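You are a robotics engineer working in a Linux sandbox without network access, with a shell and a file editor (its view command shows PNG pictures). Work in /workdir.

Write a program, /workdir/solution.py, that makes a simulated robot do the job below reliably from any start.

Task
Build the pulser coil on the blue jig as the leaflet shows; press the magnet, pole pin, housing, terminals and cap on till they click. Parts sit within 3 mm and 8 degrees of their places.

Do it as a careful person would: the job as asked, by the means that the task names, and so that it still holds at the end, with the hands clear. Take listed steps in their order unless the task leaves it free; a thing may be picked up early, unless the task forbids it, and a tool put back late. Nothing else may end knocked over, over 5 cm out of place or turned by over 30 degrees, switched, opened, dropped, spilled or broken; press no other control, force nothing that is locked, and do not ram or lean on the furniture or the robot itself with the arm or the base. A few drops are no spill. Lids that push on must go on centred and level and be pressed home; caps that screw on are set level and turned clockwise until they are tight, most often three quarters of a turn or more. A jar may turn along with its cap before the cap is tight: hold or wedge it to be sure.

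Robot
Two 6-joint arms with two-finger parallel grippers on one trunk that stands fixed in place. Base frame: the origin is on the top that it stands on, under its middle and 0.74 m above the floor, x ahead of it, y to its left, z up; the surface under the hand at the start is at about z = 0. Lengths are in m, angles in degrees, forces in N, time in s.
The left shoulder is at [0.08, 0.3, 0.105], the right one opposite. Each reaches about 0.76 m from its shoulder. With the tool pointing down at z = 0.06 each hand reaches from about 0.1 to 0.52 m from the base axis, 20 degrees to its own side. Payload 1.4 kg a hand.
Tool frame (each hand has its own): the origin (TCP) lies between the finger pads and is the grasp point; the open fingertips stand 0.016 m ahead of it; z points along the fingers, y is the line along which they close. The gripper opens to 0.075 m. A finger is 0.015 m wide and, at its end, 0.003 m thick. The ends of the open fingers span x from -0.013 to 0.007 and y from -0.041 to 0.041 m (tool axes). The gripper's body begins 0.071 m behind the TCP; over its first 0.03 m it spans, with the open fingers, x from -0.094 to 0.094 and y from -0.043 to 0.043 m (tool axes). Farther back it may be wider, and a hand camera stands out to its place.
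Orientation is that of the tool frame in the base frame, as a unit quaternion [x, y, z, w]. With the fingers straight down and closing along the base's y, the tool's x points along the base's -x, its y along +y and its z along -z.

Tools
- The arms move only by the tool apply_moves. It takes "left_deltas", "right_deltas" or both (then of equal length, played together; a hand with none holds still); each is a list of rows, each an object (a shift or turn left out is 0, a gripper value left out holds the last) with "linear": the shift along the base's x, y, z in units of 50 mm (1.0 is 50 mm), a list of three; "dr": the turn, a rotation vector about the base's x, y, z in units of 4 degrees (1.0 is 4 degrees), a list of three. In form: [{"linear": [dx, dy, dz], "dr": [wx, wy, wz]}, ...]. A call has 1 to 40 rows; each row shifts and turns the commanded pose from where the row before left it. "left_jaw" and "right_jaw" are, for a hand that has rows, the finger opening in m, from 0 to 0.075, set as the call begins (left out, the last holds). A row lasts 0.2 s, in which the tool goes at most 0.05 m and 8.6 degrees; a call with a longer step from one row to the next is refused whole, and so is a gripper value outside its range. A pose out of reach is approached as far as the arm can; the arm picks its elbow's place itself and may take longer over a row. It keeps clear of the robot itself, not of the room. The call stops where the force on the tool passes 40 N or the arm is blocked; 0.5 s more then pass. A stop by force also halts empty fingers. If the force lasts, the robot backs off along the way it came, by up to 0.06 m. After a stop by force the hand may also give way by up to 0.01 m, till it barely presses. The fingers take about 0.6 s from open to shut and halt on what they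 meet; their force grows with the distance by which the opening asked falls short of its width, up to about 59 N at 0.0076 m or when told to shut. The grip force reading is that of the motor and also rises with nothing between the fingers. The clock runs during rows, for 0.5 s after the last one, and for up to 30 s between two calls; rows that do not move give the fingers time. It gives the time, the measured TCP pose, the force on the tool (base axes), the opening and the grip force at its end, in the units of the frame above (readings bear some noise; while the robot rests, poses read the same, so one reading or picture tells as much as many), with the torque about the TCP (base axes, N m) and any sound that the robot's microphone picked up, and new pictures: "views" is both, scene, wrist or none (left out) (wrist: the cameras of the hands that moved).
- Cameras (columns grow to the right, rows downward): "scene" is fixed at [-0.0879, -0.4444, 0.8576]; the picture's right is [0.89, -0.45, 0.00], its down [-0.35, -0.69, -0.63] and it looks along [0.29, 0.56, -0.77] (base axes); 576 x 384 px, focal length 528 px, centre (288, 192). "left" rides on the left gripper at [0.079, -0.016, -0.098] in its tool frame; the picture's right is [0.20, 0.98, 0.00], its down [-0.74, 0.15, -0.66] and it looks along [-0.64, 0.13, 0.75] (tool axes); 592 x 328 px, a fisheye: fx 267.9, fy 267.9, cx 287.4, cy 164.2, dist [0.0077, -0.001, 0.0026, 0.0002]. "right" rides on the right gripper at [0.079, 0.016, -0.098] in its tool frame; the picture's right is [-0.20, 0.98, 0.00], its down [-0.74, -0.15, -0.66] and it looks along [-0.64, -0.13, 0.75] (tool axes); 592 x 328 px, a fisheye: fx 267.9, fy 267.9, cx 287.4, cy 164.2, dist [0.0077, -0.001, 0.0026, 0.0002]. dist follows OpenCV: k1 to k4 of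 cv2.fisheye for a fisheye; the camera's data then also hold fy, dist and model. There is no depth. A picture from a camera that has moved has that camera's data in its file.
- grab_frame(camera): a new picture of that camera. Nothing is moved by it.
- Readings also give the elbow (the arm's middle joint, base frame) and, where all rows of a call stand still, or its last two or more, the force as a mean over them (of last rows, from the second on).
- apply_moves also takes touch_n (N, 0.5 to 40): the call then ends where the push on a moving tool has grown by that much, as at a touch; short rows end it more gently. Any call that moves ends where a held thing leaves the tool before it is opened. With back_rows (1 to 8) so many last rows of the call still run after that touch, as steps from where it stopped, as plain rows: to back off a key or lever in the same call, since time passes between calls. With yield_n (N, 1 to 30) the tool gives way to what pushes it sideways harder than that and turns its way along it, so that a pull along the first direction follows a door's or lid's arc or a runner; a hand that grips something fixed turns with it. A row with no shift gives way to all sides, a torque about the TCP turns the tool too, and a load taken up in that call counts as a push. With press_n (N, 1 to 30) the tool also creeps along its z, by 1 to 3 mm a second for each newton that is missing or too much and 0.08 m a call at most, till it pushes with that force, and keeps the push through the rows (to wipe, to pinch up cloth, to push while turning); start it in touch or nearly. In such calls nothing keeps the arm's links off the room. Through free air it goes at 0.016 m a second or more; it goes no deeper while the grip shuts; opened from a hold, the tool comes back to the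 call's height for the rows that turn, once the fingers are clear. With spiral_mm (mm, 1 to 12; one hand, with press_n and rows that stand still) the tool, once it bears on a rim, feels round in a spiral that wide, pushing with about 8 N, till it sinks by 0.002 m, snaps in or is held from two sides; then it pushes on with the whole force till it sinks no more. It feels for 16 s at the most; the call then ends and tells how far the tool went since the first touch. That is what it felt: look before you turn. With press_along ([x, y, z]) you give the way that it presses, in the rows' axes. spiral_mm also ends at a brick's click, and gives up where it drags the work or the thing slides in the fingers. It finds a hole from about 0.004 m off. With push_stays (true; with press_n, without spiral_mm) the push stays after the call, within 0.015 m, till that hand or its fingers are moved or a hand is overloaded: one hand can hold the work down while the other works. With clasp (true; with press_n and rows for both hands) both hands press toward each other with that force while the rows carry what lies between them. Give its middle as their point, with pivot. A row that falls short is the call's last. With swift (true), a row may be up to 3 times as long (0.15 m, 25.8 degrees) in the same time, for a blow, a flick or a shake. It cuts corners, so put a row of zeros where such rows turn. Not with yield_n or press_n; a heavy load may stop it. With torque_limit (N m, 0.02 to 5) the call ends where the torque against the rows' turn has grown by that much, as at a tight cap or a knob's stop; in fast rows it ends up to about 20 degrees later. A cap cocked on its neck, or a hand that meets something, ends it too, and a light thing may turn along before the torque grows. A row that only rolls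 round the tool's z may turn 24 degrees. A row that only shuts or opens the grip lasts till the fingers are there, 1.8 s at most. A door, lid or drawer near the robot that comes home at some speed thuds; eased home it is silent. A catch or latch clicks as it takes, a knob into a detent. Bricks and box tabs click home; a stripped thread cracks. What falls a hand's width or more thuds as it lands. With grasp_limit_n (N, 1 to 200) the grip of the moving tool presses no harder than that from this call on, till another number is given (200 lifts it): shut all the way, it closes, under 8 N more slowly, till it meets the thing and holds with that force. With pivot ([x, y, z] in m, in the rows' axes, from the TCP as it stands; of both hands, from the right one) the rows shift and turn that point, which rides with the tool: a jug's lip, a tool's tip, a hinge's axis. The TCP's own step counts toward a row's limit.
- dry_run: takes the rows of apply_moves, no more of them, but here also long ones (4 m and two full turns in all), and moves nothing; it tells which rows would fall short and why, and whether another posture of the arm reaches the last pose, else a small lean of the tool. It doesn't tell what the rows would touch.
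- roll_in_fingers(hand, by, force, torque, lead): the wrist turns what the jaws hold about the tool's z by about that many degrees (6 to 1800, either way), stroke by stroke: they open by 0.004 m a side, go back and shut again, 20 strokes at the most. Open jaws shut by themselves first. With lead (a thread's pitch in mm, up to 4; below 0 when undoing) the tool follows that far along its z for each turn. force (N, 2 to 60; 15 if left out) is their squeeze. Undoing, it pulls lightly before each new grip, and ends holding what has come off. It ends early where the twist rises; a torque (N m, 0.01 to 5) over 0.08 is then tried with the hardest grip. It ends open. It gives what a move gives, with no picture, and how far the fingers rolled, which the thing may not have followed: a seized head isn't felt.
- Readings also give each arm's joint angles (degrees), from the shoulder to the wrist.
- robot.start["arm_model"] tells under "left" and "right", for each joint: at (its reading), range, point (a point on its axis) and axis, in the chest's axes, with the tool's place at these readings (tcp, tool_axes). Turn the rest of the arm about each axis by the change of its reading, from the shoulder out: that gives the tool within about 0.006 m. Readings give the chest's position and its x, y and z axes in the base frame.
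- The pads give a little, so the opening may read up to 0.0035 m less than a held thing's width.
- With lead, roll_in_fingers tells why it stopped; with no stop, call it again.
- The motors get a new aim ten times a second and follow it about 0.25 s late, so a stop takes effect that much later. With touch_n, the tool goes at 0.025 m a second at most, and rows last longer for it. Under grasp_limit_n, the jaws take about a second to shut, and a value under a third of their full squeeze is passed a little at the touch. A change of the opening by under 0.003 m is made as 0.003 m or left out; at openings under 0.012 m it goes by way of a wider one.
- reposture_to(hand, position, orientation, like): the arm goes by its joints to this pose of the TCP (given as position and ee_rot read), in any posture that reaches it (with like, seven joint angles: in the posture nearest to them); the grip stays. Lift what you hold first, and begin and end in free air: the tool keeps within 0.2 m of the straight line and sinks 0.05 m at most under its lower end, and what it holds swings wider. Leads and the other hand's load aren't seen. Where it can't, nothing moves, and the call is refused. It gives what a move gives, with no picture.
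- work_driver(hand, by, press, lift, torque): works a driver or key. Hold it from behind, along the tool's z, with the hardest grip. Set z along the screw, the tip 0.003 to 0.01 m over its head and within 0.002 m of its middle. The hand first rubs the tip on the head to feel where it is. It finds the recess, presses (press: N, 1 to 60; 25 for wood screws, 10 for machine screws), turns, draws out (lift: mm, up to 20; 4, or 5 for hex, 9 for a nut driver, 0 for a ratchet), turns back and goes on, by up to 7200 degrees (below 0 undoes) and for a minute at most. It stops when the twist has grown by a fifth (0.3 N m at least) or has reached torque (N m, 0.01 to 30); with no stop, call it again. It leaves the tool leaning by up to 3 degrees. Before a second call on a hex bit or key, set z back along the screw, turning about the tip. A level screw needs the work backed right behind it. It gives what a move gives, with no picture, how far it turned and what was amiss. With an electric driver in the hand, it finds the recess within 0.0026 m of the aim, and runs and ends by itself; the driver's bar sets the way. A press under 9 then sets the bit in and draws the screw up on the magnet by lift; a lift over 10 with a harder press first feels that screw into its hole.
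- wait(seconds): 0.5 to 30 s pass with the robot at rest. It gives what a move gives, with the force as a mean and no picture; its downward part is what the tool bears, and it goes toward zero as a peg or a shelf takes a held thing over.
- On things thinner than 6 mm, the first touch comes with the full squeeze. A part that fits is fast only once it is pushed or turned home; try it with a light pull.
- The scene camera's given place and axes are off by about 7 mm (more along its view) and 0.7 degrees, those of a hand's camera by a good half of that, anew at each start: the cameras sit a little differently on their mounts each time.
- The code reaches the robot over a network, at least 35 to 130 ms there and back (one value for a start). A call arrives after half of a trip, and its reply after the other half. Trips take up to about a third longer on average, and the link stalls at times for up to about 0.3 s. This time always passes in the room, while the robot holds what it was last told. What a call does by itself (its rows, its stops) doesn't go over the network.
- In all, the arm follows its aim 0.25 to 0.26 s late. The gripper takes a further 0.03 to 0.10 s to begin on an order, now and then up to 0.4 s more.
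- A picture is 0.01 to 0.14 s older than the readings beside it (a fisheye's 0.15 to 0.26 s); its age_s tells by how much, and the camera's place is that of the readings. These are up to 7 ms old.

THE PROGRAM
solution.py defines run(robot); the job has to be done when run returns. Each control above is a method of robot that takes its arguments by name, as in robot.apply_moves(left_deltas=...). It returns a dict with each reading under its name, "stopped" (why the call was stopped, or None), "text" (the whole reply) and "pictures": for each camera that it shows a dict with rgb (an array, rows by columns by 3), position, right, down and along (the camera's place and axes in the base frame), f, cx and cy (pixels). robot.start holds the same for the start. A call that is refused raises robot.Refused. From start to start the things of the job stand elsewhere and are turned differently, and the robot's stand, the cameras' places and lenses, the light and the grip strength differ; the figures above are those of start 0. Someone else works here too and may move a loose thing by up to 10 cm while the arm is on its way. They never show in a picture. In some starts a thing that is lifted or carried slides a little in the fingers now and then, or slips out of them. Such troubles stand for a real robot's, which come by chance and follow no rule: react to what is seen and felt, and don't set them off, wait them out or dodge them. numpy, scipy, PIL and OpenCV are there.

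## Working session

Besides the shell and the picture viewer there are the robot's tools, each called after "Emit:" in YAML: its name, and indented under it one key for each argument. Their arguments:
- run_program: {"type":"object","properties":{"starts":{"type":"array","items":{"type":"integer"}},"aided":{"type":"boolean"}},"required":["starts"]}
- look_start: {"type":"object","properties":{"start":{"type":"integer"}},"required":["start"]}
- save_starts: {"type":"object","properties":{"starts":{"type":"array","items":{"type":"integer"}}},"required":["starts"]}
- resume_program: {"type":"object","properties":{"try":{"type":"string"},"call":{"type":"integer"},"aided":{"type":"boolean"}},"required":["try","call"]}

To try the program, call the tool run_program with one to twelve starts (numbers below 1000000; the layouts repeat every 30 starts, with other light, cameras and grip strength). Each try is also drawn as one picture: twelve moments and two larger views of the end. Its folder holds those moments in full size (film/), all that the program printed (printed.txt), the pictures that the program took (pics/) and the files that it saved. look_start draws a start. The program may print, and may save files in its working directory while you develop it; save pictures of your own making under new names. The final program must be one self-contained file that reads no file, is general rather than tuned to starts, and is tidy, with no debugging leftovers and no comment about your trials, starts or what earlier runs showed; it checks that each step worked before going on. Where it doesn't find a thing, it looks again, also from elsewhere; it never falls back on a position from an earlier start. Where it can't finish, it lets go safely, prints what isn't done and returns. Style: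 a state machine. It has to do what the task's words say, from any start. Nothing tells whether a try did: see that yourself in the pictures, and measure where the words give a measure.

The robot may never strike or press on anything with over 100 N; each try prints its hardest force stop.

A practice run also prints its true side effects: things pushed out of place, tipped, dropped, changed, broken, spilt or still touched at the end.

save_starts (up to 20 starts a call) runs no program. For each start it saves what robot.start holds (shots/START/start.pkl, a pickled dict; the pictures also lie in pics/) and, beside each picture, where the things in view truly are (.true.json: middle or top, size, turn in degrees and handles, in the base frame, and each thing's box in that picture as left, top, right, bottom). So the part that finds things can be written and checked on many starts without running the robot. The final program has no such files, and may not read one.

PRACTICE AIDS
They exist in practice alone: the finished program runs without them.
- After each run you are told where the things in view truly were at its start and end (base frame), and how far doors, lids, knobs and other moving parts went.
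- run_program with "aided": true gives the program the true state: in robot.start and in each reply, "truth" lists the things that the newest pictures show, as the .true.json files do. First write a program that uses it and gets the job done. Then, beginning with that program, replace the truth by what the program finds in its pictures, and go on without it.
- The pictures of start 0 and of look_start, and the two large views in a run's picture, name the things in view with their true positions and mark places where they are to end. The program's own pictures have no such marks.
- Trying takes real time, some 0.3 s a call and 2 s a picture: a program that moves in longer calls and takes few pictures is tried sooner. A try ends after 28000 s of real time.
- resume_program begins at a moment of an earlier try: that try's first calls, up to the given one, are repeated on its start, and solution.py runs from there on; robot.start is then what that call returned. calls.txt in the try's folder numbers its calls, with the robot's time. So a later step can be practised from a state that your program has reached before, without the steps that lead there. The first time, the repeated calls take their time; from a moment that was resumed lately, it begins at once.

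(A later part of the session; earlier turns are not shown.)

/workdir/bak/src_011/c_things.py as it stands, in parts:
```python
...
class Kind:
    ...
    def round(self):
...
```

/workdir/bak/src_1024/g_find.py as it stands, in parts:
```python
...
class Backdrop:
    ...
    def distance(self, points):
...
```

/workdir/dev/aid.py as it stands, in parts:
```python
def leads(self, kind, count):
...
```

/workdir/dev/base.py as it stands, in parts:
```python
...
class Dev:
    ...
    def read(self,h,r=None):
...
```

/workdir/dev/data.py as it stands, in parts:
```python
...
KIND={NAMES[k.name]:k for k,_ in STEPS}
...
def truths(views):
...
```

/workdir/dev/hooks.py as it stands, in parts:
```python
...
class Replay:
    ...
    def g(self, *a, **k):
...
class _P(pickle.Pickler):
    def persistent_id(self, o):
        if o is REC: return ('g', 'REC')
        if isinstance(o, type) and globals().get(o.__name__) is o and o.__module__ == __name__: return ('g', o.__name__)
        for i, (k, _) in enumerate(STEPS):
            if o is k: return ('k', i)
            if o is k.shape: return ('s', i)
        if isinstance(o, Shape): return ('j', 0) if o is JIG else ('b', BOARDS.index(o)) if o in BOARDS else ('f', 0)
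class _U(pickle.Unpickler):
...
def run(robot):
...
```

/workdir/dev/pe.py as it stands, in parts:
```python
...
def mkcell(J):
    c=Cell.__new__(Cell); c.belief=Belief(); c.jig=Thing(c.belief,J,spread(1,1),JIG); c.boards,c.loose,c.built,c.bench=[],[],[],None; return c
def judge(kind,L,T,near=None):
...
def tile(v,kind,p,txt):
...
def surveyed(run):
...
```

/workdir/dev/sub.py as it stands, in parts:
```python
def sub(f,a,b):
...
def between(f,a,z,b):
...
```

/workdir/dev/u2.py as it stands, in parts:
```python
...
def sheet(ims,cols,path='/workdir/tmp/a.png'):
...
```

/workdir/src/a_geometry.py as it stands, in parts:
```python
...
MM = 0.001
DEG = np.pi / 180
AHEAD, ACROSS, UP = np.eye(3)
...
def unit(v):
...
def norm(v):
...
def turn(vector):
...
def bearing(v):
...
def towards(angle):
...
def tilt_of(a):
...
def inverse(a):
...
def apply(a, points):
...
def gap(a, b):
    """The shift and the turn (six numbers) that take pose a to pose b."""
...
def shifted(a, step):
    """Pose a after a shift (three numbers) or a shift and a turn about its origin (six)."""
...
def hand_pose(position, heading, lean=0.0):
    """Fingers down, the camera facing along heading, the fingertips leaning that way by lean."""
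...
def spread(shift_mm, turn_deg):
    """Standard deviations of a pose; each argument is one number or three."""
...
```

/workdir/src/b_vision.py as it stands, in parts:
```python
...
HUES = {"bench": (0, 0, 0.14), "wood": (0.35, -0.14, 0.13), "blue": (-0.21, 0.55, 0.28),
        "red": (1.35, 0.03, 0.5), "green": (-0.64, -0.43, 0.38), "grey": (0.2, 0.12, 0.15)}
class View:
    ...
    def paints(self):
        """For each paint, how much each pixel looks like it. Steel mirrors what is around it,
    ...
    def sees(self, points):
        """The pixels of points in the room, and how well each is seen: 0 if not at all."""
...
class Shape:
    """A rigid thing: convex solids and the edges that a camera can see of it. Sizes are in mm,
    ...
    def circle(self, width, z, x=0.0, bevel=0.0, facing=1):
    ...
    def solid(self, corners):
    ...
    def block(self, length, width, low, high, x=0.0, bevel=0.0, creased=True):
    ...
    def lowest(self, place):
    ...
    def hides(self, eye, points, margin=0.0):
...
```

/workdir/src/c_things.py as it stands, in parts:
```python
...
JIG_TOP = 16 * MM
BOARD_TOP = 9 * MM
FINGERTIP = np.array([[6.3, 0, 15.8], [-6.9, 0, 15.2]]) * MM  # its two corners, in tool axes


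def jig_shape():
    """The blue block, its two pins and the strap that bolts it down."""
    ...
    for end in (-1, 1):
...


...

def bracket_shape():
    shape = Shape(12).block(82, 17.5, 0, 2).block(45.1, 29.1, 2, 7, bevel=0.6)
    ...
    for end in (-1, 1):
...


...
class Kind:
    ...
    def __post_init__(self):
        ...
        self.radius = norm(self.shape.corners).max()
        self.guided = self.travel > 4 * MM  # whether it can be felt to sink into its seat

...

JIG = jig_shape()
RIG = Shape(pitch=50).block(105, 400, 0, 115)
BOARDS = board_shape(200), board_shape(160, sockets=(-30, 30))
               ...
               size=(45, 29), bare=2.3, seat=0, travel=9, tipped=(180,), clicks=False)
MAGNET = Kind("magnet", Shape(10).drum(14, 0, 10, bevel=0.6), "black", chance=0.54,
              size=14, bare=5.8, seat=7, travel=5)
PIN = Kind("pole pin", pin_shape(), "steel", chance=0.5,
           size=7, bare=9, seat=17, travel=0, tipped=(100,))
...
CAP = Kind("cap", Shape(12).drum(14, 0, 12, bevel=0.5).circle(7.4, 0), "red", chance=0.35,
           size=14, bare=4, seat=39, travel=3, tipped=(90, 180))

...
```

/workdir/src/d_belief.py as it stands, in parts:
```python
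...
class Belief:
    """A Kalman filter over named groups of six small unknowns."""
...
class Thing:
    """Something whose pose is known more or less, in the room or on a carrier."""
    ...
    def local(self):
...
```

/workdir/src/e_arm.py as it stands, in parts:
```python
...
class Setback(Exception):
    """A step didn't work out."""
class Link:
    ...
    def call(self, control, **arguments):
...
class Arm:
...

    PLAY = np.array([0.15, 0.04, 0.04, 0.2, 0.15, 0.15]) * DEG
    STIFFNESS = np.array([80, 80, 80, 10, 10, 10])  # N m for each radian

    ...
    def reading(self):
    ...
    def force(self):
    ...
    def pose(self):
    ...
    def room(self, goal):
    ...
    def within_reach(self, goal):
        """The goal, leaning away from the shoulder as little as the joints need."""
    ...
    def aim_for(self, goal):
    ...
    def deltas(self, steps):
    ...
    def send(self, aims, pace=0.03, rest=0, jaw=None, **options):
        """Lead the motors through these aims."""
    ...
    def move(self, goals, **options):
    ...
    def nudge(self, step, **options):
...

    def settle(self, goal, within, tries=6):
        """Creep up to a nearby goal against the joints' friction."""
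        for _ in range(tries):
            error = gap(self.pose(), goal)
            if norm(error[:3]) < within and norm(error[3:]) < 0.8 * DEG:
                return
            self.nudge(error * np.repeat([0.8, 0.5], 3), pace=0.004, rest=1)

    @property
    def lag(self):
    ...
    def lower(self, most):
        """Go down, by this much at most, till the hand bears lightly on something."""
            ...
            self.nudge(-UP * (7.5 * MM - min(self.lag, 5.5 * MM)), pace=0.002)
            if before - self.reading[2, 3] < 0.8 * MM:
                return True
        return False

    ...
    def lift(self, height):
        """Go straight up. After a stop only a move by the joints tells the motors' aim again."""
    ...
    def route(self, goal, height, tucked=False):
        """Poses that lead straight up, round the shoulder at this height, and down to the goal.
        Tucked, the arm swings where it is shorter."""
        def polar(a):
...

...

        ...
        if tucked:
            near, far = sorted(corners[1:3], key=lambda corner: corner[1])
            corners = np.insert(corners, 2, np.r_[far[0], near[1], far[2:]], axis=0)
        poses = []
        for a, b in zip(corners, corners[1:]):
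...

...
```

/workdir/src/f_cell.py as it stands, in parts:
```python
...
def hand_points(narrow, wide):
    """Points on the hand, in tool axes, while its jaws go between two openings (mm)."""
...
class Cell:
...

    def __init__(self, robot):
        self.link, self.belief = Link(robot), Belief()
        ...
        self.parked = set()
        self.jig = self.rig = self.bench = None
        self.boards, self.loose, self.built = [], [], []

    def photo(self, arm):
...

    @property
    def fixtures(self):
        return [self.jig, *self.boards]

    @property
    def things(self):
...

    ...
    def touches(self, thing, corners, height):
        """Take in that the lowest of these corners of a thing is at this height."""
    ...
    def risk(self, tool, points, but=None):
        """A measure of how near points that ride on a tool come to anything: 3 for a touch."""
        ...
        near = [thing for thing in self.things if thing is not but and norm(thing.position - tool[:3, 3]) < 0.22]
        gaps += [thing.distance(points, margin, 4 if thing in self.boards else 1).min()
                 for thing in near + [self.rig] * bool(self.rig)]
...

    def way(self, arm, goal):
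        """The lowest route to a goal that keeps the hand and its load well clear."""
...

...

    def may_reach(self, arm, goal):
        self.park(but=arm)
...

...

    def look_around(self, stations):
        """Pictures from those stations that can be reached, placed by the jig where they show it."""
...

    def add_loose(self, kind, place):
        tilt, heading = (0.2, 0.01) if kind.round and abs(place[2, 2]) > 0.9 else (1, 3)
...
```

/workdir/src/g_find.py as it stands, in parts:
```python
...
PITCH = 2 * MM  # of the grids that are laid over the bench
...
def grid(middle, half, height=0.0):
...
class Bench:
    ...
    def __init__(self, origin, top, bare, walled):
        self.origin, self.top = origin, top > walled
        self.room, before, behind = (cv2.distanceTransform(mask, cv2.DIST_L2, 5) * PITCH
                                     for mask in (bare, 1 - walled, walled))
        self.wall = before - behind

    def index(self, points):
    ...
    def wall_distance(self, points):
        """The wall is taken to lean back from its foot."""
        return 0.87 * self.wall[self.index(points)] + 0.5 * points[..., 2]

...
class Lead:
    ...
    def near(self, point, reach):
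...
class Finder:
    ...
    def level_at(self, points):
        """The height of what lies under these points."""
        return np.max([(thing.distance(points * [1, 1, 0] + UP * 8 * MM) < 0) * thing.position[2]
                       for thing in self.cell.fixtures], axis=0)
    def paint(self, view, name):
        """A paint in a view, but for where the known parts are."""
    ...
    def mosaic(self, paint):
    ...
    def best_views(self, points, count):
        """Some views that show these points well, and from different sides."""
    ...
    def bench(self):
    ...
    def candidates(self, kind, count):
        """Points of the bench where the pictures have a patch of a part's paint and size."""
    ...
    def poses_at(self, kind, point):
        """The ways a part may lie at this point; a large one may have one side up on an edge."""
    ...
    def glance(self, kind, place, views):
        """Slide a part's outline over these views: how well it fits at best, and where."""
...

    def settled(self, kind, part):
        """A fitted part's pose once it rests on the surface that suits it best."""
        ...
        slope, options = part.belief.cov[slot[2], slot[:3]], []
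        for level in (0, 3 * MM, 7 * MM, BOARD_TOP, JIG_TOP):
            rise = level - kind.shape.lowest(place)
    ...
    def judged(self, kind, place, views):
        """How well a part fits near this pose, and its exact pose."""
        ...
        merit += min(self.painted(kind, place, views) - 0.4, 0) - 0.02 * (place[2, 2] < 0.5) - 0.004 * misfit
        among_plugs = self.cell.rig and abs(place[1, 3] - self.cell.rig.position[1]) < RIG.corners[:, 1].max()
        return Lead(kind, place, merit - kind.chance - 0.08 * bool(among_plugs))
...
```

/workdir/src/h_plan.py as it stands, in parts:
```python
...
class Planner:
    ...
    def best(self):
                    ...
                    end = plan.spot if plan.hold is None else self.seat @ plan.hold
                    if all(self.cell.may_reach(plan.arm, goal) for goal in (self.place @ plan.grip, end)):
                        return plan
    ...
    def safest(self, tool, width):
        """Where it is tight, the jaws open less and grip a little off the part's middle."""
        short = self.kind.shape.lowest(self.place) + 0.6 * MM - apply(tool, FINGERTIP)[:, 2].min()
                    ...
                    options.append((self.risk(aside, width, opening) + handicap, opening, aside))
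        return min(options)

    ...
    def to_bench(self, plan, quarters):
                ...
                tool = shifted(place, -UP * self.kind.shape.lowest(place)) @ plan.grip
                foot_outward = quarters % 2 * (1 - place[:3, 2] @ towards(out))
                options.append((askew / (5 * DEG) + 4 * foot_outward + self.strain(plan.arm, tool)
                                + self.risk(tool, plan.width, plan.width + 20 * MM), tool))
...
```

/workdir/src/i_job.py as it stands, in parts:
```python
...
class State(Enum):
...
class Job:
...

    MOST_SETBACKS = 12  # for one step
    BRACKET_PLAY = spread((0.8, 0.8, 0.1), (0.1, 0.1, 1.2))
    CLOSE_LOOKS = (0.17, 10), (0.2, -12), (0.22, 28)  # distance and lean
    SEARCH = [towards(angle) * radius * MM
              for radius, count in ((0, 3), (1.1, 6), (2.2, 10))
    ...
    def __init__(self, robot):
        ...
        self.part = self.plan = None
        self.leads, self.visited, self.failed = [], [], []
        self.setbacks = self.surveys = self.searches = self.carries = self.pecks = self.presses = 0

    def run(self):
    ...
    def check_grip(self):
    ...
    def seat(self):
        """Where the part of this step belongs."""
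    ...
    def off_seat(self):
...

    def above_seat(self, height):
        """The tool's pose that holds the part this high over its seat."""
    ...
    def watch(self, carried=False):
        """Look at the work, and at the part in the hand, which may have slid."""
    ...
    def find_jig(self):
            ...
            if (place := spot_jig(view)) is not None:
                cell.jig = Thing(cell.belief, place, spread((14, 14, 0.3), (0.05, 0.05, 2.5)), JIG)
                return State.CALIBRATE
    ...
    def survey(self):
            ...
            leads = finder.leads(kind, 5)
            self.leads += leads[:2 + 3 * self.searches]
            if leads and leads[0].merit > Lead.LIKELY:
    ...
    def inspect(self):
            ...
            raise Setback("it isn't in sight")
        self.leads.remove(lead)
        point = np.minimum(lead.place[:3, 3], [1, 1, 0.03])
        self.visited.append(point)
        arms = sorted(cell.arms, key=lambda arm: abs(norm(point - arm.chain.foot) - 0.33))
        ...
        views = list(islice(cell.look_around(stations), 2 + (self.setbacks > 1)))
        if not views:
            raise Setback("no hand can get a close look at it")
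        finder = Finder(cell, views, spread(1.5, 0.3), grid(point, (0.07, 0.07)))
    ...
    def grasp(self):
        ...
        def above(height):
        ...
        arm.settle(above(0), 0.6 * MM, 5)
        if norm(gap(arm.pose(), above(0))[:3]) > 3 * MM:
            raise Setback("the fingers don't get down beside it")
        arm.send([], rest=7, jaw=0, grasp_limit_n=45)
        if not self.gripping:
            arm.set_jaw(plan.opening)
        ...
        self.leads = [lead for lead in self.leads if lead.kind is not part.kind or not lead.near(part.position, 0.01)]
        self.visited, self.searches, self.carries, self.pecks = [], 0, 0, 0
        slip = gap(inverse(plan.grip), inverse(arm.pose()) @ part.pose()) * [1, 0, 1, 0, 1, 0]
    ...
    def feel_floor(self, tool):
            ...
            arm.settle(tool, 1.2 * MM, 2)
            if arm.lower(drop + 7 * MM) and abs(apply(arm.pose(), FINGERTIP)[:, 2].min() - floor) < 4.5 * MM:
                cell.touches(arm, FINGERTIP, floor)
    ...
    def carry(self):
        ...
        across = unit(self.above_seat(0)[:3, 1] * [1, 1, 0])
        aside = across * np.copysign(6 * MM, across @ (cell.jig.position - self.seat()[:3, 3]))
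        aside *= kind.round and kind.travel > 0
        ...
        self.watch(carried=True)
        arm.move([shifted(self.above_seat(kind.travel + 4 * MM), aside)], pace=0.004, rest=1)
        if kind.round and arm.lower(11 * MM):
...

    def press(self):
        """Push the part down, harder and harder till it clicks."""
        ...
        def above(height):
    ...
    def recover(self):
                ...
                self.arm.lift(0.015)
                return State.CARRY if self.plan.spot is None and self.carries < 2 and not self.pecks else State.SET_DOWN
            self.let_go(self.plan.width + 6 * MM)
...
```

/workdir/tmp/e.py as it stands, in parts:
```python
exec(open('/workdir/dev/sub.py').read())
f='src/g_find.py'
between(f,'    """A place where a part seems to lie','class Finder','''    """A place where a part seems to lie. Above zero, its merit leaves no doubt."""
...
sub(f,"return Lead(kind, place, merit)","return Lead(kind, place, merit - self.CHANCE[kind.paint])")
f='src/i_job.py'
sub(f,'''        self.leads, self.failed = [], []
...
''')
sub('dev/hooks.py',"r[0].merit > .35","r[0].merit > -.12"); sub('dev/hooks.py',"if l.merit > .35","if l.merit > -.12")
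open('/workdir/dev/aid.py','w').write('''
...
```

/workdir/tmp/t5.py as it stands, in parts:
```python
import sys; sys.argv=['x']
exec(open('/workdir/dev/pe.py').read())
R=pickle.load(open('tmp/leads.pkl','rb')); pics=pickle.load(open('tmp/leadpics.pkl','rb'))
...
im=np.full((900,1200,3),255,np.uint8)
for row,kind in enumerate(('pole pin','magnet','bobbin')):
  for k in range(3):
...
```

View /workdir/tmp/o.png

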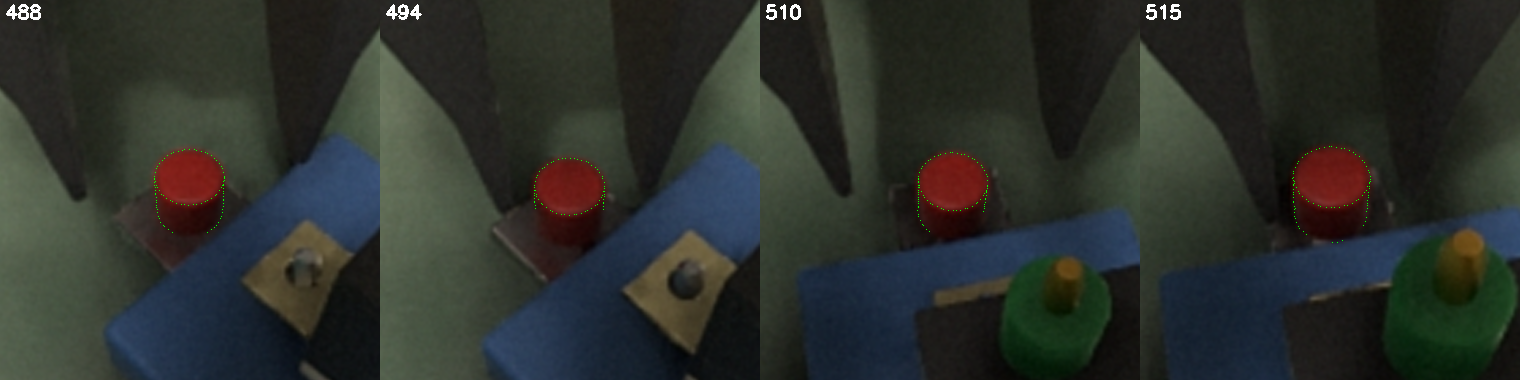

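```bash
cd /workdir && cp -r src bak/src_018 && cat > tmp/ed.py <<'EOF'
exec(open('/workdir/dev/sub.py').read())
C,E,F,G,H,I='src/c_things.py','src/e_arm.py','src/f_cell.py','src/g_find.py','src/h_plan.py','src/i_job.py'
between(C,'def jig_shape','def bracket_shape','''def post(length, width, top, x=0.0, y=0.0):
    """The corners of a block that is rooted in the bench, so that nothing can lie under it."""
    return list(product((x - length / 2, x + length / 2), (y - width / 2, y + width / 2), (-40, top)))


def jig_shape():
    """The blue block and its two pins."""
    shape = Shape(pitch=4).block(104.4, 64.4, -16, 0, bevel=1.5, creased=False)
    return shape.solid(post(4, 4, 9, -34)).solid(post(4, 4, 9, 34))


def strap_shape():
    """The strap under the jig and its two bolts."""
    return Shape().solid(post(150, 26, 0)).solid(post(9, 9, 4, -63.5)).solid(post(9, 9, 4, 63.5))


def board_shape(length, sockets=()):
    shape = Shape(pitch=6).block(length, 130, -9, 0)
    for y in sockets:
        shape.solid([towards(a) * 6.5 + (50, y, z) for a in np.arange(8) * np.pi / 4 for z in (0, 9)])
    return shape


''')
sub(C,'JIG = jig_shape()\n','JIG, STRAP = jig_shape(), strap_shape()\n')
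sub(C,'BOARD_TOP = 9 * MM\n','BOARD_TOP = 9 * MM\nSTRAP_TOP = 3 * MM\nBOLT_TOP = 7 * MM\n')
sub(C,'self.guided = self.travel > 4 * MM  # whether it can be felt to sink into its seat','self.guided = self.travel > 4.5 * MM  # whether its seat keeps it in place before it is pressed home')
sub(C,'seat=39, travel=3,','seat=38, travel=4,')
sub(C,'"black", chance=0.54','"black", chance=0.6')

between(E,'    def settle','    @property\n    def lag','''    def settle(self, goal, within, tries=6):
        """Creep up to a nearby goal against the joints' friction, but not against a hindrance."""
        for _ in range(tries):
            error = gap(self.pose(), goal)
            if norm(error[:3]) < within and norm(error[3:]) < 0.8 * DEG or self.lag - error[2] > 14 * MM:
                return
            self.nudge(error * np.repeat([0.8, 0.5], 3), pace=0.004, rest=1)

''')
sub(E,'            if before - self.reading[2, 3] < 0.8 * MM:\n','            if before - self.reading[2, 3] < 0.8 * MM and (self.force[2] > 2.2 or self.lag > 10 * MM):\n')
sub(E,'Tucked, the arm swings where it is shorter.','Tucked, the arm swings at a handy length.')
sub(E,'''            near, far = sorted(corners[1:3], key=lambda corner: corner[1])
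            corners = np.insert(corners, 2, np.r_[far[0], near[1], far[2:]], axis=0)
''','''            corners = corners[[0, 1, 1, 2, 2, 3]]
            corners[2:4, 1] = self.HANDY
''')
sub(E,'    STIFFNESS = np','    HANDY = 0.23  # a distance from the shoulder where the hand is in nobody\'s way\n    STIFFNESS = np')
s=open('/workdir/'+E).read(); i=s.index('    def may_reach'); open('/workdir/'+E,'w').write(s[:i]+'''    def may_follow(self, route):
        """Whether the robot's own check lets the arm go this way, with some room at its end."""
        around = [shifted(route[-1], towards(angle * DEG) * 7 * MM) for angle in (0, 90, 180, 270)]
        aims = [self.aim] + [self.aim_for(a) for a in route[::-len(route) // 36][::-1] + around if self.room(a) > 0]
        reply = self.link.call("dry_run", **self.deltas([gap(a, b) for a, b in zip(aims, aims[1:])]))
        return "would meet" not in reply["text"]

''')

sub(F,'self.jig = self.rig = self.bench = None','self.jig = self.strap = self.rig = self.bench = None')
sub(F,'return [self.jig, *self.boards]','return [self.jig, self.strap, *self.boards]')
between(F,'    def way(self','    def look_around','''    def ways(self, arm, goal):
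        """A direct and a tucked route to a goal, each as low as keeps the hand and its load well clear."""
        if not self.bench:
            return [arm.route(goal, min(arm.pose()[2, 3], goal[2, 3]), tucked) for tucked in (False, True)]
        points, ways = hand_points(0, round(arm.opening / MM) + 5), []
        if arm.held:
            points = np.r_[points, apply(arm.held.local(), arm.held.shape.corners)]
        for tucked in (False, True):
            routes = []
            for height in np.arange(0.075 if arm.held else 0.06, 0.16, 0.015):
                route = arm.route(goal, height, tucked)
                level = [shifted(a, -UP * 8 * MM) for a in route if a[2, 3] > height - MM]
                routes.append((max(0.1, *(self.risk(a, points) for a in level)), route))
                if routes[-1][0] == 0.1:
                    break
            ways.append(min(routes, key=lambda each: each[0]))
        return [route for risk, route in sorted(ways, key=lambda each: each[0]) if risk < 3 + min(ways[0][0], ways[1][0])]

    def way(self, arm, goal):
        """The safest route to a goal that the arm may take; None if there is none."""
        if arm.stopped:
            arm.lift(0.02)
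        with suppress(Setback):
            return next(filter(arm.may_follow, self.ways(arm, arm.within_reach(goal))), None)

    def travel(self, arm, route, **options):
        if not route:
            raise Setback(f"there is no way for the {arm.name} arm")
        self.parked.discard(arm)
        arm.move(route, rest=1, **options)
        if norm(gap(arm.aim, arm.reading)[:3]) > 15 * MM:
            raise Setback(f"something holds the {arm.name} arm back")

    def park(self, but=None):
        for arm in self.arms:
            if arm is not but and arm not in self.parked:
                out = arm.side * 12 * DEG
                self.travel(arm, self.way(arm, hand_pose(arm.chain.foot + towards(out) * arm.HANDY + UP * 0.14, out)))
                self.parked.add(arm)

    def go(self, arm, goal, **options):
        self.park(but=arm)
        self.travel(arm, self.way(arm, goal), **options)

    def look_at(self, arm, point, distance, lean, swing=0.0):
        """A picture of a point from this far, just ahead of the fingertips; swing turns the hand.
        None if the arm can't get there."""
        tool = hand_pose(point, bearing(point - arm.chain.foot) - arm.side * swing * DEG, lean * DEG)
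        tool = tool @ pose(-apply(arm.camera.local(), unit(np.array([0, -0.22, 1])) * distance))
        if self.bench and self.risk(tool, hand_points(0, 75)) > 1:
            return None
        self.park(but=arm)
        if not (route := self.way(arm, tool)):
            return None
        self.travel(arm, route, jaw=0.075)
        return self.photo(arm)

''')
sub(F,'    def add_loose','''    def add_jig(self, place):
        self.jig = Thing(self.belief, place, spread((14, 14, 0.3), (0.05, 0.05, 2.5)), JIG)
        self.strap = Thing(Belief(), pose(UP * (STRAP_TOP - JIG_TOP)), spread(0, 0), STRAP, self.jig)

    def add_loose''')

sub(G,'''        return 0.87 * self.wall[self.index(points)] + 0.5 * points[..., 2]''','''        return 0.87 * self.wall[self.index(points - AHEAD * 0.5 * points[..., 2:])]''')
sub(G,'''        self.origin, self.top = origin, top > walled
        self.room, before, behind = (cv2.distanceTransform(mask, cv2.DIST_L2, 5) * PITCH
                                     for mask in (bare, 1 - walled, walled))
        self.wall = before - behind
''','''        self.room, before, behind = (cv2.distanceTransform(mask, cv2.DIST_L2, 5) * PITCH
                                     for mask in (bare, 1 - walled, walled))
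        self.origin, self.wall, self.top = origin, before - behind, (top > 0) & (before > 5 * MM)
''')
sub(G,'points * [1, 1, 0] + UP * 8 * MM','points * [1, 1, 0] + UP * 2 * MM')
sub(G,'(0, 3 * MM, 7 * MM, BOARD_TOP, JIG_TOP)','(0, STRAP_TOP, BOLT_TOP, BOARD_TOP, JIG_TOP)')
sub(G,'    def settled(self','''    def stands_out(self, kind, place, views):
        """How much greyer a part at this place is than what lies around it."""
        points, back = grid(place[:2, 3], [kind.radius + 0.03] * 2, kind.shape.lowest(place) - MM), inverse(place)
        plain = (self.cell.bench.wall_distance(points) > 5 * MM) & (self.cell.strap.distance(points * [1, 1, 0]) > 3 * MM)
        contrasts = []
        for view in views:
            pixels, seen = view.sees(points)
            grey = cv2.remap(self.paint(view, "grey"), pixels, None, cv2.INTER_LINEAR)
            part, fringe, around = (kind.shape.hides(apply(back, view.pose[:3, 3]), apply(back, points), margin * MM)
                                    & plain & (seen > 0) for margin in (0, 2, 7))
            contrasts.append(np.subtract(*(grey[area].sum() / (area.sum() + 8) for area in (part, around & ~fringe))))
        return np.mean(contrasts)

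    def settled(self''')
sub(G,'        among_plugs =','''        if kind.paint not in HUES:
            merit += 0.3 * min(self.stands_out(kind, place, views) - 0.33, 0.2)
        among_plugs =''')

sub(H,'''                    if all(self.cell.may_reach(plan.arm, goal) for goal''','''                    self.cell.park(but=plan.arm)
                    if all(self.cell.way(plan.arm, goal) for goal''')
between(H,'        """Where it is tight','        return min(options)','''        """Where it is tight, the jaws open less and grip a little off the part's middle, or higher up."""
        short = self.kind.shape.lowest(self.place) + 0.6 * MM - apply(tool, FINGERTIP)[:, 2].min()
        options = []
        for up, off in product((0, 3) if self.quarters else (0,), (0, -3, 3)):
            aside = shifted(tool, UP * (max(short, 0) + up * MM) + np.cross(tool[:3, 1], UP) * off * MM)
            for play in (10, 6.5, 4.5):
                opening, handicap = width + play * MM, 12 / play - 1.2 + abs(off) / 2 + up / 1.5
                if not options or handicap < min(options)[0] < 100:
                    options.append((self.risk(aside, width, opening) + handicap, opening, aside))
''')
sub(H,'''                foot_outward = quarters % 2 * (1 - place[:3, 2] @ towards(out))
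                options.append((askew / (5 * DEG) + 4 * foot_outward +''','''                top_outward = quarters % 2 * max(place[:3, 2] @ towards(out) + 0.4, 0)  # hard to stand up
                options.append((askew / (5 * DEG) + 6 * top_outward +''')

sub(I,"cell.jig = Thing(cell.belief, place, spread((14, 14, 0.3), (0.05, 0.05, 2.5)), JIG)","cell.add_jig(place)")
between(I,'    SEARCH = [','    def __init__','\n')
sub(I,'    MOST_SETBACKS = 12  # for one step\n','    MOST_SETBACKS = 12  # for one step\n    MOST_LANDINGS = 28  # in search of a seat\n')
sub(I,'self.leads, self.visited, self.failed = [], [], []','self.leads, self.visited, self.failed, self.landings = [], [], [], []')
sub(I,'self.carries = self.pecks = self.presses = 0','self.carries = self.presses = 0')
sub(I,'''        self.leads.remove(lead)
        point = np.minimum''','''        point = np.minimum''')
sub(I,'''        if not views:
            raise Setback("no hand''','''        self.leads.remove(lead)
        if not views:
            raise Setback("no hand''')
sub(I,'leads[:2 + 3 * self.searches]','leads[:3 + 2 * self.searches]')
sub(I,'''        if norm(gap(arm.pose(), above(0))[:3]) > 3 * MM:
            raise Setback("the fingers don't get down beside it")
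        arm.send([], rest=7, jaw=0, grasp_limit_n=45)
''','''        short = gap(above(0), arm.pose())
        if norm(short[:2]) > 3 * MM or short[2] > min(0.6 * rise, 6 * MM):
            raise Setback("the fingers don't get down beside it")
        arm.nudge(UP * max(arm.lag - 5 * MM, 0), rest=7, jaw=0, grasp_limit_n=45)
''')
sub(I,'self.visited, self.searches, self.carries, self.pecks = [], 0, 0, 0','self.visited, self.landings, self.searches, self.carries = [], [], 0, 0')
sub(I,'- floor) < 4.5 * MM:','- floor - 1.5 * MM) < 5 * MM:')
sub(I,'        self.pecks = self.presses = 0\n','        self.landings, self.presses = [], 0\n')
sub(I,'np.copysign(6 * MM,','np.copysign(5 * MM,')
between(I,'        arm.move([shifted(self.above_seat(kind.travel + 4 * MM), aside)]','    def press','''        goal = shifted(self.above_seat(kind.travel + 5 * MM), aside)
        arm.move([goal], pace=0.004, rest=1)
        arm.settle(goal, 1.5 * MM, 2)
        if kind.round and arm.lower(12 * MM):
            self.check_grip()
            cell.touches(self.part, kind.shape.corners, JIG_TOP + kind.seat + kind.travel)
        self.watch()
        return State.INSERT

    def insert(self):
        """Set the part on its seat. While it lands on a rim, lift it a little and try beside that,
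        farther and farther from the middle."""
        arm, kind, landings = self.arm, self.kind, self.landings
        if self.clicked:
            return State.PRESS
        if len(landings) == self.MOST_LANDINGS:
            raise Setback("it doesn't go into its seat")
        misses = sum(height < min(landings) + 5 * MM for height in landings)
        aside = towards(2.4 * misses) * np.sqrt(max(misses - 2, 0)) * 0.45 * MM
        goal = shifted(self.above_seat(self.off_seat()[2] + 2 * MM if landings else kind.travel + 5 * MM), aside)
        lifted = shifted(arm.aim, UP * (arm.lag + 1.5 * MM + goal[2, 3] - arm.pose()[2, 3]))
        arm.send([lifted, shifted(lifted, gap(arm.pose(), goal) * [1, 1, 0, 1, 1, 1] * 0.8)], pace=0.004, rest=1)
        if not landings:
            arm.settle(goal, 0.8 * MM, 2)
        arm.lower(self.off_seat()[2] + 4 * MM)
        landings.append(self.off_seat()[2])
        self.check_grip()
        if self.sunk:
            return State.PRESS
        if len(landings) % 3 == 1 or not kind.travel:
            self.watch()
        if kind.guided or kind.travel and len(landings) < 9:
            return State.INSERT
        centred = norm(self.off_seat()[:2] - aside[:2]) < min(0.6 + 0.15 * len(landings), 1.2) * MM
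        return State.PRESS if centred else State.INSERT

''')
sub(I,'''    def above_seat''','''    @property
    def sunk(self):
        return self.kind.travel and self.off_seat()[2] < min(0.6 * self.kind.travel, 3.6 * MM)

    def above_seat''')
sub(I,'self.carries < 2 and not self.pecks','self.carries < 2 and not self.landings')
sub('dev/pe.py',"c.jig=Thing(c.belief,J,spread(1,1),JIG);","c.add_jig(J); c.rig=None;")
sub('dev/hooks.py',"return ('j', 0) if o is JIG else","return ('j', 0) if o is JIG else ('g', 'STRAP') if o is STRAP else ('g', 'RIG') if o is RIG else")
EOF
python3 tmp/ed.py && grep -n "pecks\|may_reach\|SEARCH" src/* dev/aid.py dev/hooks.py dev/fake.py; cat dev/aid.py | head -40
```

```text
def leads(self, kind, count):
    c = self.cell; off = c.jig.position - true_jig()
    L = [Lead(kind, pose(t['centre'] + off, turn(UP * t['yaw'] * DEG) @ turn(AHEAD * t['tilt'] * DEG)), .2) for t in REC.all if t['name'] == NAMES[kind.name]]
    return [l for l in L if not any(l.near(p.position, .005) for p in c.loose)]
Finder.leads = leads
Finder.bench = lambda s: Bench(s.points[0, 0], np.uint8(np.abs(s.points[..., 1]) < .35), np.uint8(np.abs(s.points[..., 1]) < .25), np.uint8(s.points[..., 0] > true_jig()[0] + .19))
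Finder.find_boards = lambda s: None
Cell.glimpse_jig = lambda *a: None
Cell.sight_carried = lambda *a: None
```

```bash
cd /workdir && cat > tmp/ed.py <<'EOF'
exec(open('/workdir/dev/sub.py').read())
C,E,F,G,H,I='src/c_things.py','src/e_arm.py','src/f_cell.py','src/g_find.py','src/h_plan.py','src/i_job.py'
sub(E,'or self.lag - error[2] > 14 * MM:','or self.lag > 9 * MM and error[2] < 0:')
sub(F,'4 if thing in self.boards else 1','4 if thing in (self.strap, *self.boards) else 1')
between(F,'    def ways(self','    def way(self','''    def lowest_route(self, arm, goal, tucked):
        """The lowest route to a goal that keeps the hand and its load well clear, and what risk is left."""
        if not self.bench:
            return 0, arm.route(goal, min(arm.pose()[2, 3], goal[2, 3]), tucked)
        points, routes = hand_points(0, round(arm.opening / MM) + 5), []
        if arm.held:
            points = np.r_[points, apply(arm.held.local(), arm.held.shape.corners)]
        for height in np.arange(0.075 if arm.held else 0.06, 0.16, 0.015):
            route = arm.route(goal, height, tucked)
            level = [shifted(a, -UP * 8 * MM) for a in route if a[2, 3] > height - MM]
            routes.append((max(self.risk(a, points) for a in level), route))
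            if routes[-1][0] < 0.1:
                break
        return min(routes, key=lambda each: each[0])

''')
sub(F,'''        with suppress(Setback):
            return next(filter(arm.may_follow, self.ways(arm, arm.within_reach(goal))), None)
''','''        routes = []
        for tucked in (False, True):
            with suppress(Setback):
                risk, route = self.lowest_route(arm, arm.within_reach(goal), tucked)
                routes += [(risk, route)] * arm.may_follow(route)
                if routes and risk < 0.5:
                    break
        return min(routes, key=lambda each: each[0])[1] if routes else None
''')
EOF
python3 tmp/ed.py && python3 dev/build.py aid && time python3 dev/fake.py 011_start33 | tail -5; cat dev/fake.py
```

```text
The coil is built.
# kinematic stand-in to catch plain errors before a real run
import pickle, sys, os
os.chdir('/workdir/tmp'); exec(compile(open('/workdir/solution.py').read(), '/workdir/solution.py', 'exec'))
class Fake(Replay):
    def __init__(s, n):
        s.start = readlog(f'/workdir/runs/{n}/log.pkl')[0][2]; s.r = dict(s.start); s.r['text'] = ''
        s.cmd = {h: pose(s.r[h + '_position'], Rotation.from_quat(s.r[h + '_ee_rot']).as_matrix()) for h in ('left', 'right')}
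    def apply_moves(s, **k):
        s.r = dict(s.r, stopped=None, text='')
        for h in s.cmd:
            for d in k.get(h + '_deltas', []): s.cmd[h] = shifted(s.cmd[h], np.r_[np.array(d['linear']) * .05, np.array(d['dr']) * 4 * DEG])
            p = s.cmd[h].copy()
            if JOB.plan and JOB.arm.name == h and JOB.arm.held and STATE[0] in ('INSERT', 'PRESS'):
                p[2, 3] = max(p[2, 3], JOB.above_seat(0)[2, 3])
                if p[2, 3] - s.cmd[h][2, 3] > .02: s.r['text'] = 'heard: snap'
            s.r[h + '_position'] = p[:3, 3]; s.r[h + '_ee_rot'] = Rotation.from_matrix(p[:3, :3]).as_quat()
            q = [a for a in JOB.cell.arms if a.name == h][0].chain.solve(p); s.r[h + '_joint angles'] = np.insert(q / DEG, 2, 0)
            if h + '_jaw' in k: s.r[h + '_gripper_width'] = k[h + '_jaw'] or JOB.plan.width
        return s.r
    def grab_frame(s, camera): return s.r
    def dry_run(s, **k): return {'text': ''}
Cell.sight = lambda *a, **k: True
run(Fake(sys.argv[1]))
real	0m25.199s
user	0m25.424s
sys	0m0.384s
```

```bash
cd /workdir && time python3 dev/pe.py survey '018_*' 014_start59 014_start55 014_start49 015_start17 015_start6 | sed 's/\[[^]]*\] | cap/cap/'
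```

```text
61 53s [114. 308. 219. 708.] | !!['0:17']cap 17 [1. 2. 1.] t90/0 | ter 22 | ter 23 | bra 11 | hou 25 [-0. -4. -0.] t19/19 | bob 10 | mag 19 | pol 8
64 26s cap 51 | ter 25 | ter 30 | bra 16 [-1.  2. -1.] t10/11 | hou 33 | bob 15 | mag 25 | pol 13
66 46s cap 48 | ter 35 | ter 29 | bra 25 | hou 35 | bob 14 | mag 19 | pol 7
71 46s cap 51 | ter 26 | ter 22 | bra 21 | hou 34 | bob 11 | mag 18 | !![]pol -16 [131. 136.  -8.] t100/0
74 29s [122. 308. 227. 708.] | !!['0:30']cap 30 [-4.  5.  1.] t90/0 | ter 22 [3. 2. 0.] t90/91 h-138 | !!['0:15']ter 15 [-3. -8.  7.] t0/91 h0 | bra 26 | hou 25 [ 3.  1. -1.] t90/90 h67 | bob 19 | mag 22 | pol 16
75 32s cap 44 | ter 29 | ter 23 | bra 17 | hou 31 [ 4. -1.  0.] t13/13 | bob 20 | mag 18 | pol 10
79 26s cap 34 | ter 33 | ter 33 | bra 16/-6 | hou 40 | bob 16 | mag 22 | pol 10/-4
80 22s cap 52 | ter 20 [-0. -1.  0.] t90/91 h-1 | ter 24 | bra 26 [-2.  1.  0.] t10/9 | hou 40 | bob 20 | mag 22 | pol 12
85 26s cap 46 | ter 27 | ter 37 | bra 19 | hou 32 | bob 18 | mag 20 | pol 2 [3. 1. 0.] t100/99 h178
89 15s cap 51 | ter 26 | ter 28 | bra 21 | hou 35 | bob 16 | mag 19 | pol 15 [-1.  0.  0.] t100/100 h0
59 20s cap 56 | ter 32 | ter 34 | bra 27 | hou 44 | bob 20 | mag 23 | !!['3:-22']pol -7/-7 [138. 139.   0.] t100/100 h-98
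55 24s cap 46 | ter 25 | ter 28 | bra 14 | hou 26 | bob 19 | mag 21 | pol 5 [3. 0. 0.] t100/99 h-174
49 20s cap 41 | ter 30 | ter 31 | bra 22 | hou 39 | bob 18 | mag 25 | pol 13
17 17s cap 46 | ter 39 | ter 39 | bra 24 | hou 34 | bob 17 | mag 21 | pol 14 [7. 1. 0.] t100/100 h86
t6 25s cap 44 | ter 24 | ter 23 | bra 19 | hou 28 | bob 11 | mag 16 | pol 5
real	3m42.301s
user	6m41.608s
sys	0m2.440s
```

View /workdir/tmp/a.png

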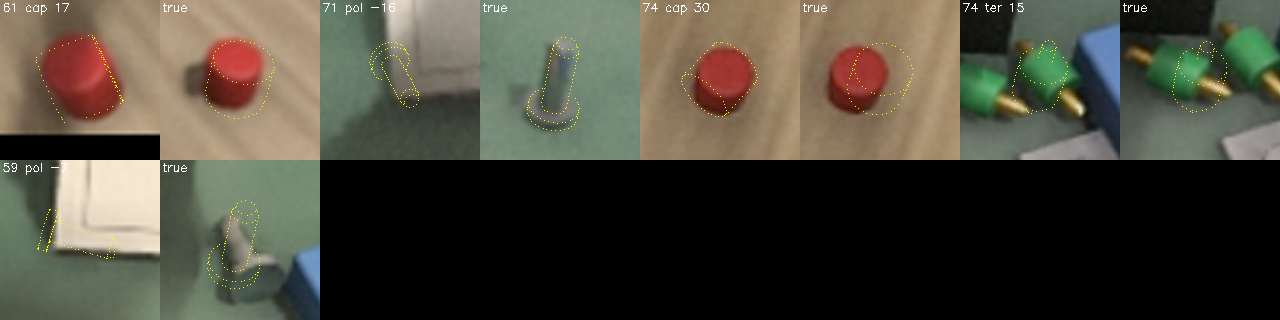

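```bash
cd /workdir && cat > tmp/t6.py <<'EOF'
import sys; runs=sys.argv[1:]; sys.argv=['x']
exec(open('/workdir/dev/pe.py').read())
def job(run):
    V,S,c,f=surveyed(run); T=truths(S); ims=[]
    for t in T:
        if t['name'] in KIND and t['name']!='pole pin': c.add_loose(KIND[t['name']],pose(t['centre'],turn(UP*t['yaw']*DEG)@turn(AHEAD*t['tilt']*DEG)))
    ts=[t['centre'] for t in T if t['name']=='pole pin']; print(run,[(t-c.jig.position)*1e3 for t in ts], [(t['name'],(t['centre']-ts[0])*1e3) for t in T if 0<norm(t['centre']-ts[0])<.05])
    for i,p in enumerate(f.candidates(PIN,15)):
        d=norm((p-ts[0])[:2]); print(i,(p-c.jig.position*[1,1,0])*1e3,round(d*1e3),end=' | ')
        if d<.025:
            views=f.best_views(p+PIN.shape.corners[::7]+UP*PIN.height/2,3)
            gl=sorted([f.glance(PIN,pl,views[:2]) for pl in f.poses_at(PIN,p)],key=lambda g:-g[0])
            print('\n',[(round(s*100),round(tilt_of(pl)/DEG),round(bearing(pl[:3,2])/DEG),round(f.judged(PIN,pl,views).merit*100)) for s,pl in gl])
            ims+=[tile(v,PIN,gl[0][1],f'{run[-2:]} {v.n}') for v in views]
    m=f.mosaic('steel'); ix=c.bench.index(ts[0]); ims.append(cv2.resize(cv2.cvtColor(np.uint8(255*np.clip(m[ix[0]-20:ix[0]+20,ix[1]-20:ix[1]+20]*1.5,0,1)),8),(160,160)))
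    print(); return ims
with Pool(2) as P: sheet(sum(P.map(job,runs),[]),8)
EOF
python3 tmp/t6.py 018_start71 014_start59
```

```text
014_start59 [array([ 43.,  59., -11.])] []
0 [  42. -202.    9.] 261 | 1 [  40. -144.    9.] 203 | 2 [ 172. -218.    0.] 306 | 3 [ 32. 322.   0.] 263 | 4 [ 64. 324.   0.] 266 | 5 [170. 206.   0.] 194 | 6 [32. 62.  0.] 11 | 
 [(36, 100, 99, -27), (34, 100, 81, -33), (33, 100, 118, -22), (33, 100, 5, 4), (32, 100, -90, -27), (32, 100, 24, -11), (32, 100, 62, -28), (32, 100, -14, -6), (31, 100, -109, -28), (30, 100, 43, -30), (30, 0, 0, -25), (29, 100, -128, -30), (29, 100, -33, -26), (28, 100, -52, -26), (28, 100, -71, -18), (27, 100, 137, -22), (25, 100, 175, -24), (24, 100, -147, -27), (23, 100, 156, -22), (23, 100, -166, -20)]
7 [ -20. -362.    0.] 426 | 8 [ -94. -362.    0.] 443 | 9 [ 30. 378.   0.] 319 | 10 [ -78. -240.    0.] 323 | 11 [ -2. -38.  16.] 107 | 12 [ -80. -112.    0.] 211 | 13 [ 64. 380.   0.] 322 | 14 [-4. 34. 16.] 53 | 
```

```bash
cd /workdir && python3 -u tmp/t6.py 018_start71
```

```text
018_start71 [array([77., 41., -3.])] [('wound bobbin', array([37., 27., -6.]))]
0 [ -80. -122.    9.] 226 | 1 [ -98. -178.    9.] 280 | 2 [ 48. 324.   0.] 284 | 3 [ 80. 324.   0.] 283 | 4 [-184.  -48.    0.] 276 | 5 [-120. -354.    0.] 441 | 6 [188. 180.   0.] 178 | 7 [ 0. 38. 16.] 77 | 8 [ -2. -36.  16.] 110 | 9 [ 48. 378.   0.] 338 | 10 [ 82. 380.   0.] 339 | 11 [ 178. -250.    0.] 308 | 12 [-144.  102.    0.] 229 | 13 [ -8. -68.   3.] 138 | 14 [-10.  70.   3.] 92 | 
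```

```bash
cd /workdir && cat > tmp/t7.py <<'EOF'
import sys; runs=sys.argv[1:]; sys.argv=['x']
exec(open('/workdir/dev/pe.py').read())
def job(run):
    V,S,c,f=surveyed(run); T=truths(S); ims=[]
    ts=[t['centre'] for t in T if t['name']=='pole pin']
    tot=sum(cv2.remap(np.float32(v.rgb),px,None,1)*w[...,None] for v,(px,w) in zip(S,f.seen))/(sum(w for _,w in f.seen)[...,None]+.01)
    for m in (np.uint8(tot)[...,::-1].copy(),*(cv2.cvtColor(np.uint8(255*np.clip(f.mosaic(n)*1.3,0,1)),8) for n in('steel','grey'))):
        m[~c.bench.top]//=2
        for t in ts: cv2.circle(m,[int(a) for a in c.bench.index(t)[::-1]],14,(0,0,255))
        ims.append(np.ascontiguousarray(m.transpose(1,0,2)[::-1,::-1]))
    return ims
with Pool(2) as P: sheet(sum(P.map(job,runs),[]),3)
EOF
python3 tmp/t7.py 018_start71 014_start59
```

```text
(no output)
```

View /workdir/tmp/a.png

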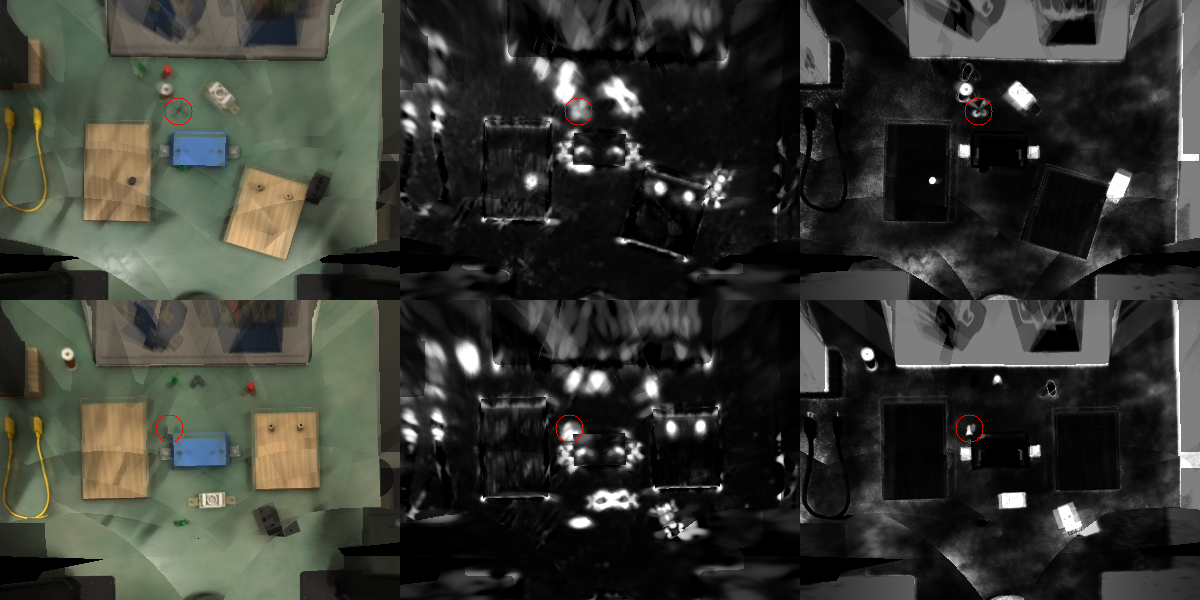

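```bash
cd /workdir && cat > tmp/t8.py <<'EOF'
import sys; sys.argv=['x']
exec(open('/workdir/dev/pe.py').read())
def job(run):
    V,S,c,f=surveyed(run); T=truths(S)
    for t in T:
        if t['name'] in KIND and t['name']!='pole pin': c.add_loose(KIND[t['name']],pose(t['centre'],turn(UP*t['yaw']*DEG)@turn(AHEAD*t['tilt']*DEG)))
    t=[t for t in T if t['name']=='pole pin'][0]; out=f"{run[-2:]} z{t['centre'][2]*1e3:.0f} "
    c.bench.top&=c.strap.distance(f.points)>3*MM
    P=[(np.float32(v.paints['steel'])/255,np.float32(v.paints['grey'])/255) for v in S]
    for fn in (lambda s,g:s,lambda s,g:s*g,lambda s,g:s**.5*g,lambda s,g:s**.5*g**.5,lambda s,g:np.minimum(2*s,1)*g**.7):
        for v,(s,g) in zip(S,P): v.paints['steel']=np.uint8(255*fn(s,g))
        d=[norm((p-t['centre'])[:2]) for p in f.candidates(PIN,20)]
        out+=next((f' {i}/{len(d)}({x*1e3:.0f})' for i,x in enumerate(d) if x<.014),f' -/{len(d)}').ljust(11)
    return out
with Pool(2) as P:
    for o in P.imap(job,[x.split('/')[-1] for x in sorted(glob.glob('/workdir/runs/01[4578]_*'))]): print(o)
EOF
python3 tmp/t8.py
```

```text
31 z13  2/20(9)    0/20(10)   1/20(10)   1/20(10)   1/20(10)  
34 z13  13/20(9)   4/20(11)   4/20(11)   4/20(11)   6/20(11)  
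35 z13  5/20(12)   0/20(12)   0/20(12)   0/20(12)   0/20(12)  
37 z13  7/20(12)   4/20(8)    4/20(8)    5/20(8)    6/20(8)   
43 z13  4/20(5)    0/20(5)    0/20(5)    0/20(5)    0/20(5)   
44 z22  5/20(4)    1/20(5)    1/20(4)    0/20(4)    1/20(4)   
45 z13  1/20(5)    1/20(10)   1/20(10)   1/20(10)   1/20(10)  
47 z5  6/20(10)   0/20(9)    0/20(9)    0/20(9)    0/20(9)   
49 z13  10/20(9)   0/20(7)    1/20(7)    0/20(7)    1/20(7)   
50 z13  0/20(11)   1/20(11)   1/20(11)   1/20(11)   1/20(13)  
55 z5  2/20(11)   0/20(9)    0/20(9)    0/20(9)    0/20(9)   
59 z5  6/20(11)   0/20(7)    0/20(7)    0/20(7)    0/20(7)   
14 z22  7/20(7)    1/20(8)    1/20(8)    1/20(8)    1/20(8)   
17 z5  3/20(13)   0/20(10)   0/20(10)   0/20(10)   0/20(10)  
t2 z22  8/20(11)   0/20(11)   0/20(11)   0/20(11)   0/20(11)  
t5 z13  5/20(12)   0/20(12)   0/20(12)   0/20(12)   0/20(12)  
t6 z13  8/20(13)   0/20(13)   18/20(4)   0/20(13)   0/20(13)  
t7 z13  6/20(8)    0/20(9)    0/20(9)    0/20(9)    3/20(9)   
65 z13  9/20(12)   0/20(12)   0/20(12)   0/20(12)   0/20(12)  
61 z13  3/20(5)    3/20(7)    2/20(9)    1/20(9)    2/20(7)   
64 z13  10/20(8)   4/20(11)   4/20(11)   2/20(11)   4/20(11)  
66 z13  5/20(12)   0/20(12)   0/20(12)   0/20(12)   0/20(12)  
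71 z13  12/20(7)   0/20(10)   0/20(10)   0/20(10)   0/20(10)  
74 z22  5/20(6)    0/20(7)    0/20(7)    0/20(6)    0/20(7)   
75 z13  0/20(8)    0/20(10)   0/20(10)   0/20(10)   0/20(10)  
79 z13  13/20(9)   1/20(11)   1/20(11)   1/20(10)   1/20(10)  
80 z13  2/20(9)    0/20(11)   1/20(11)   0/20(11)   1/20(9)   
85 z5  2/20(13)   0/20(11)   0/20(11)   0/20(11)   0/20(11)  
89 z5  5/20(8)    0/20(6)    0/20(6)    0/20(6)    0/20(4)   
```

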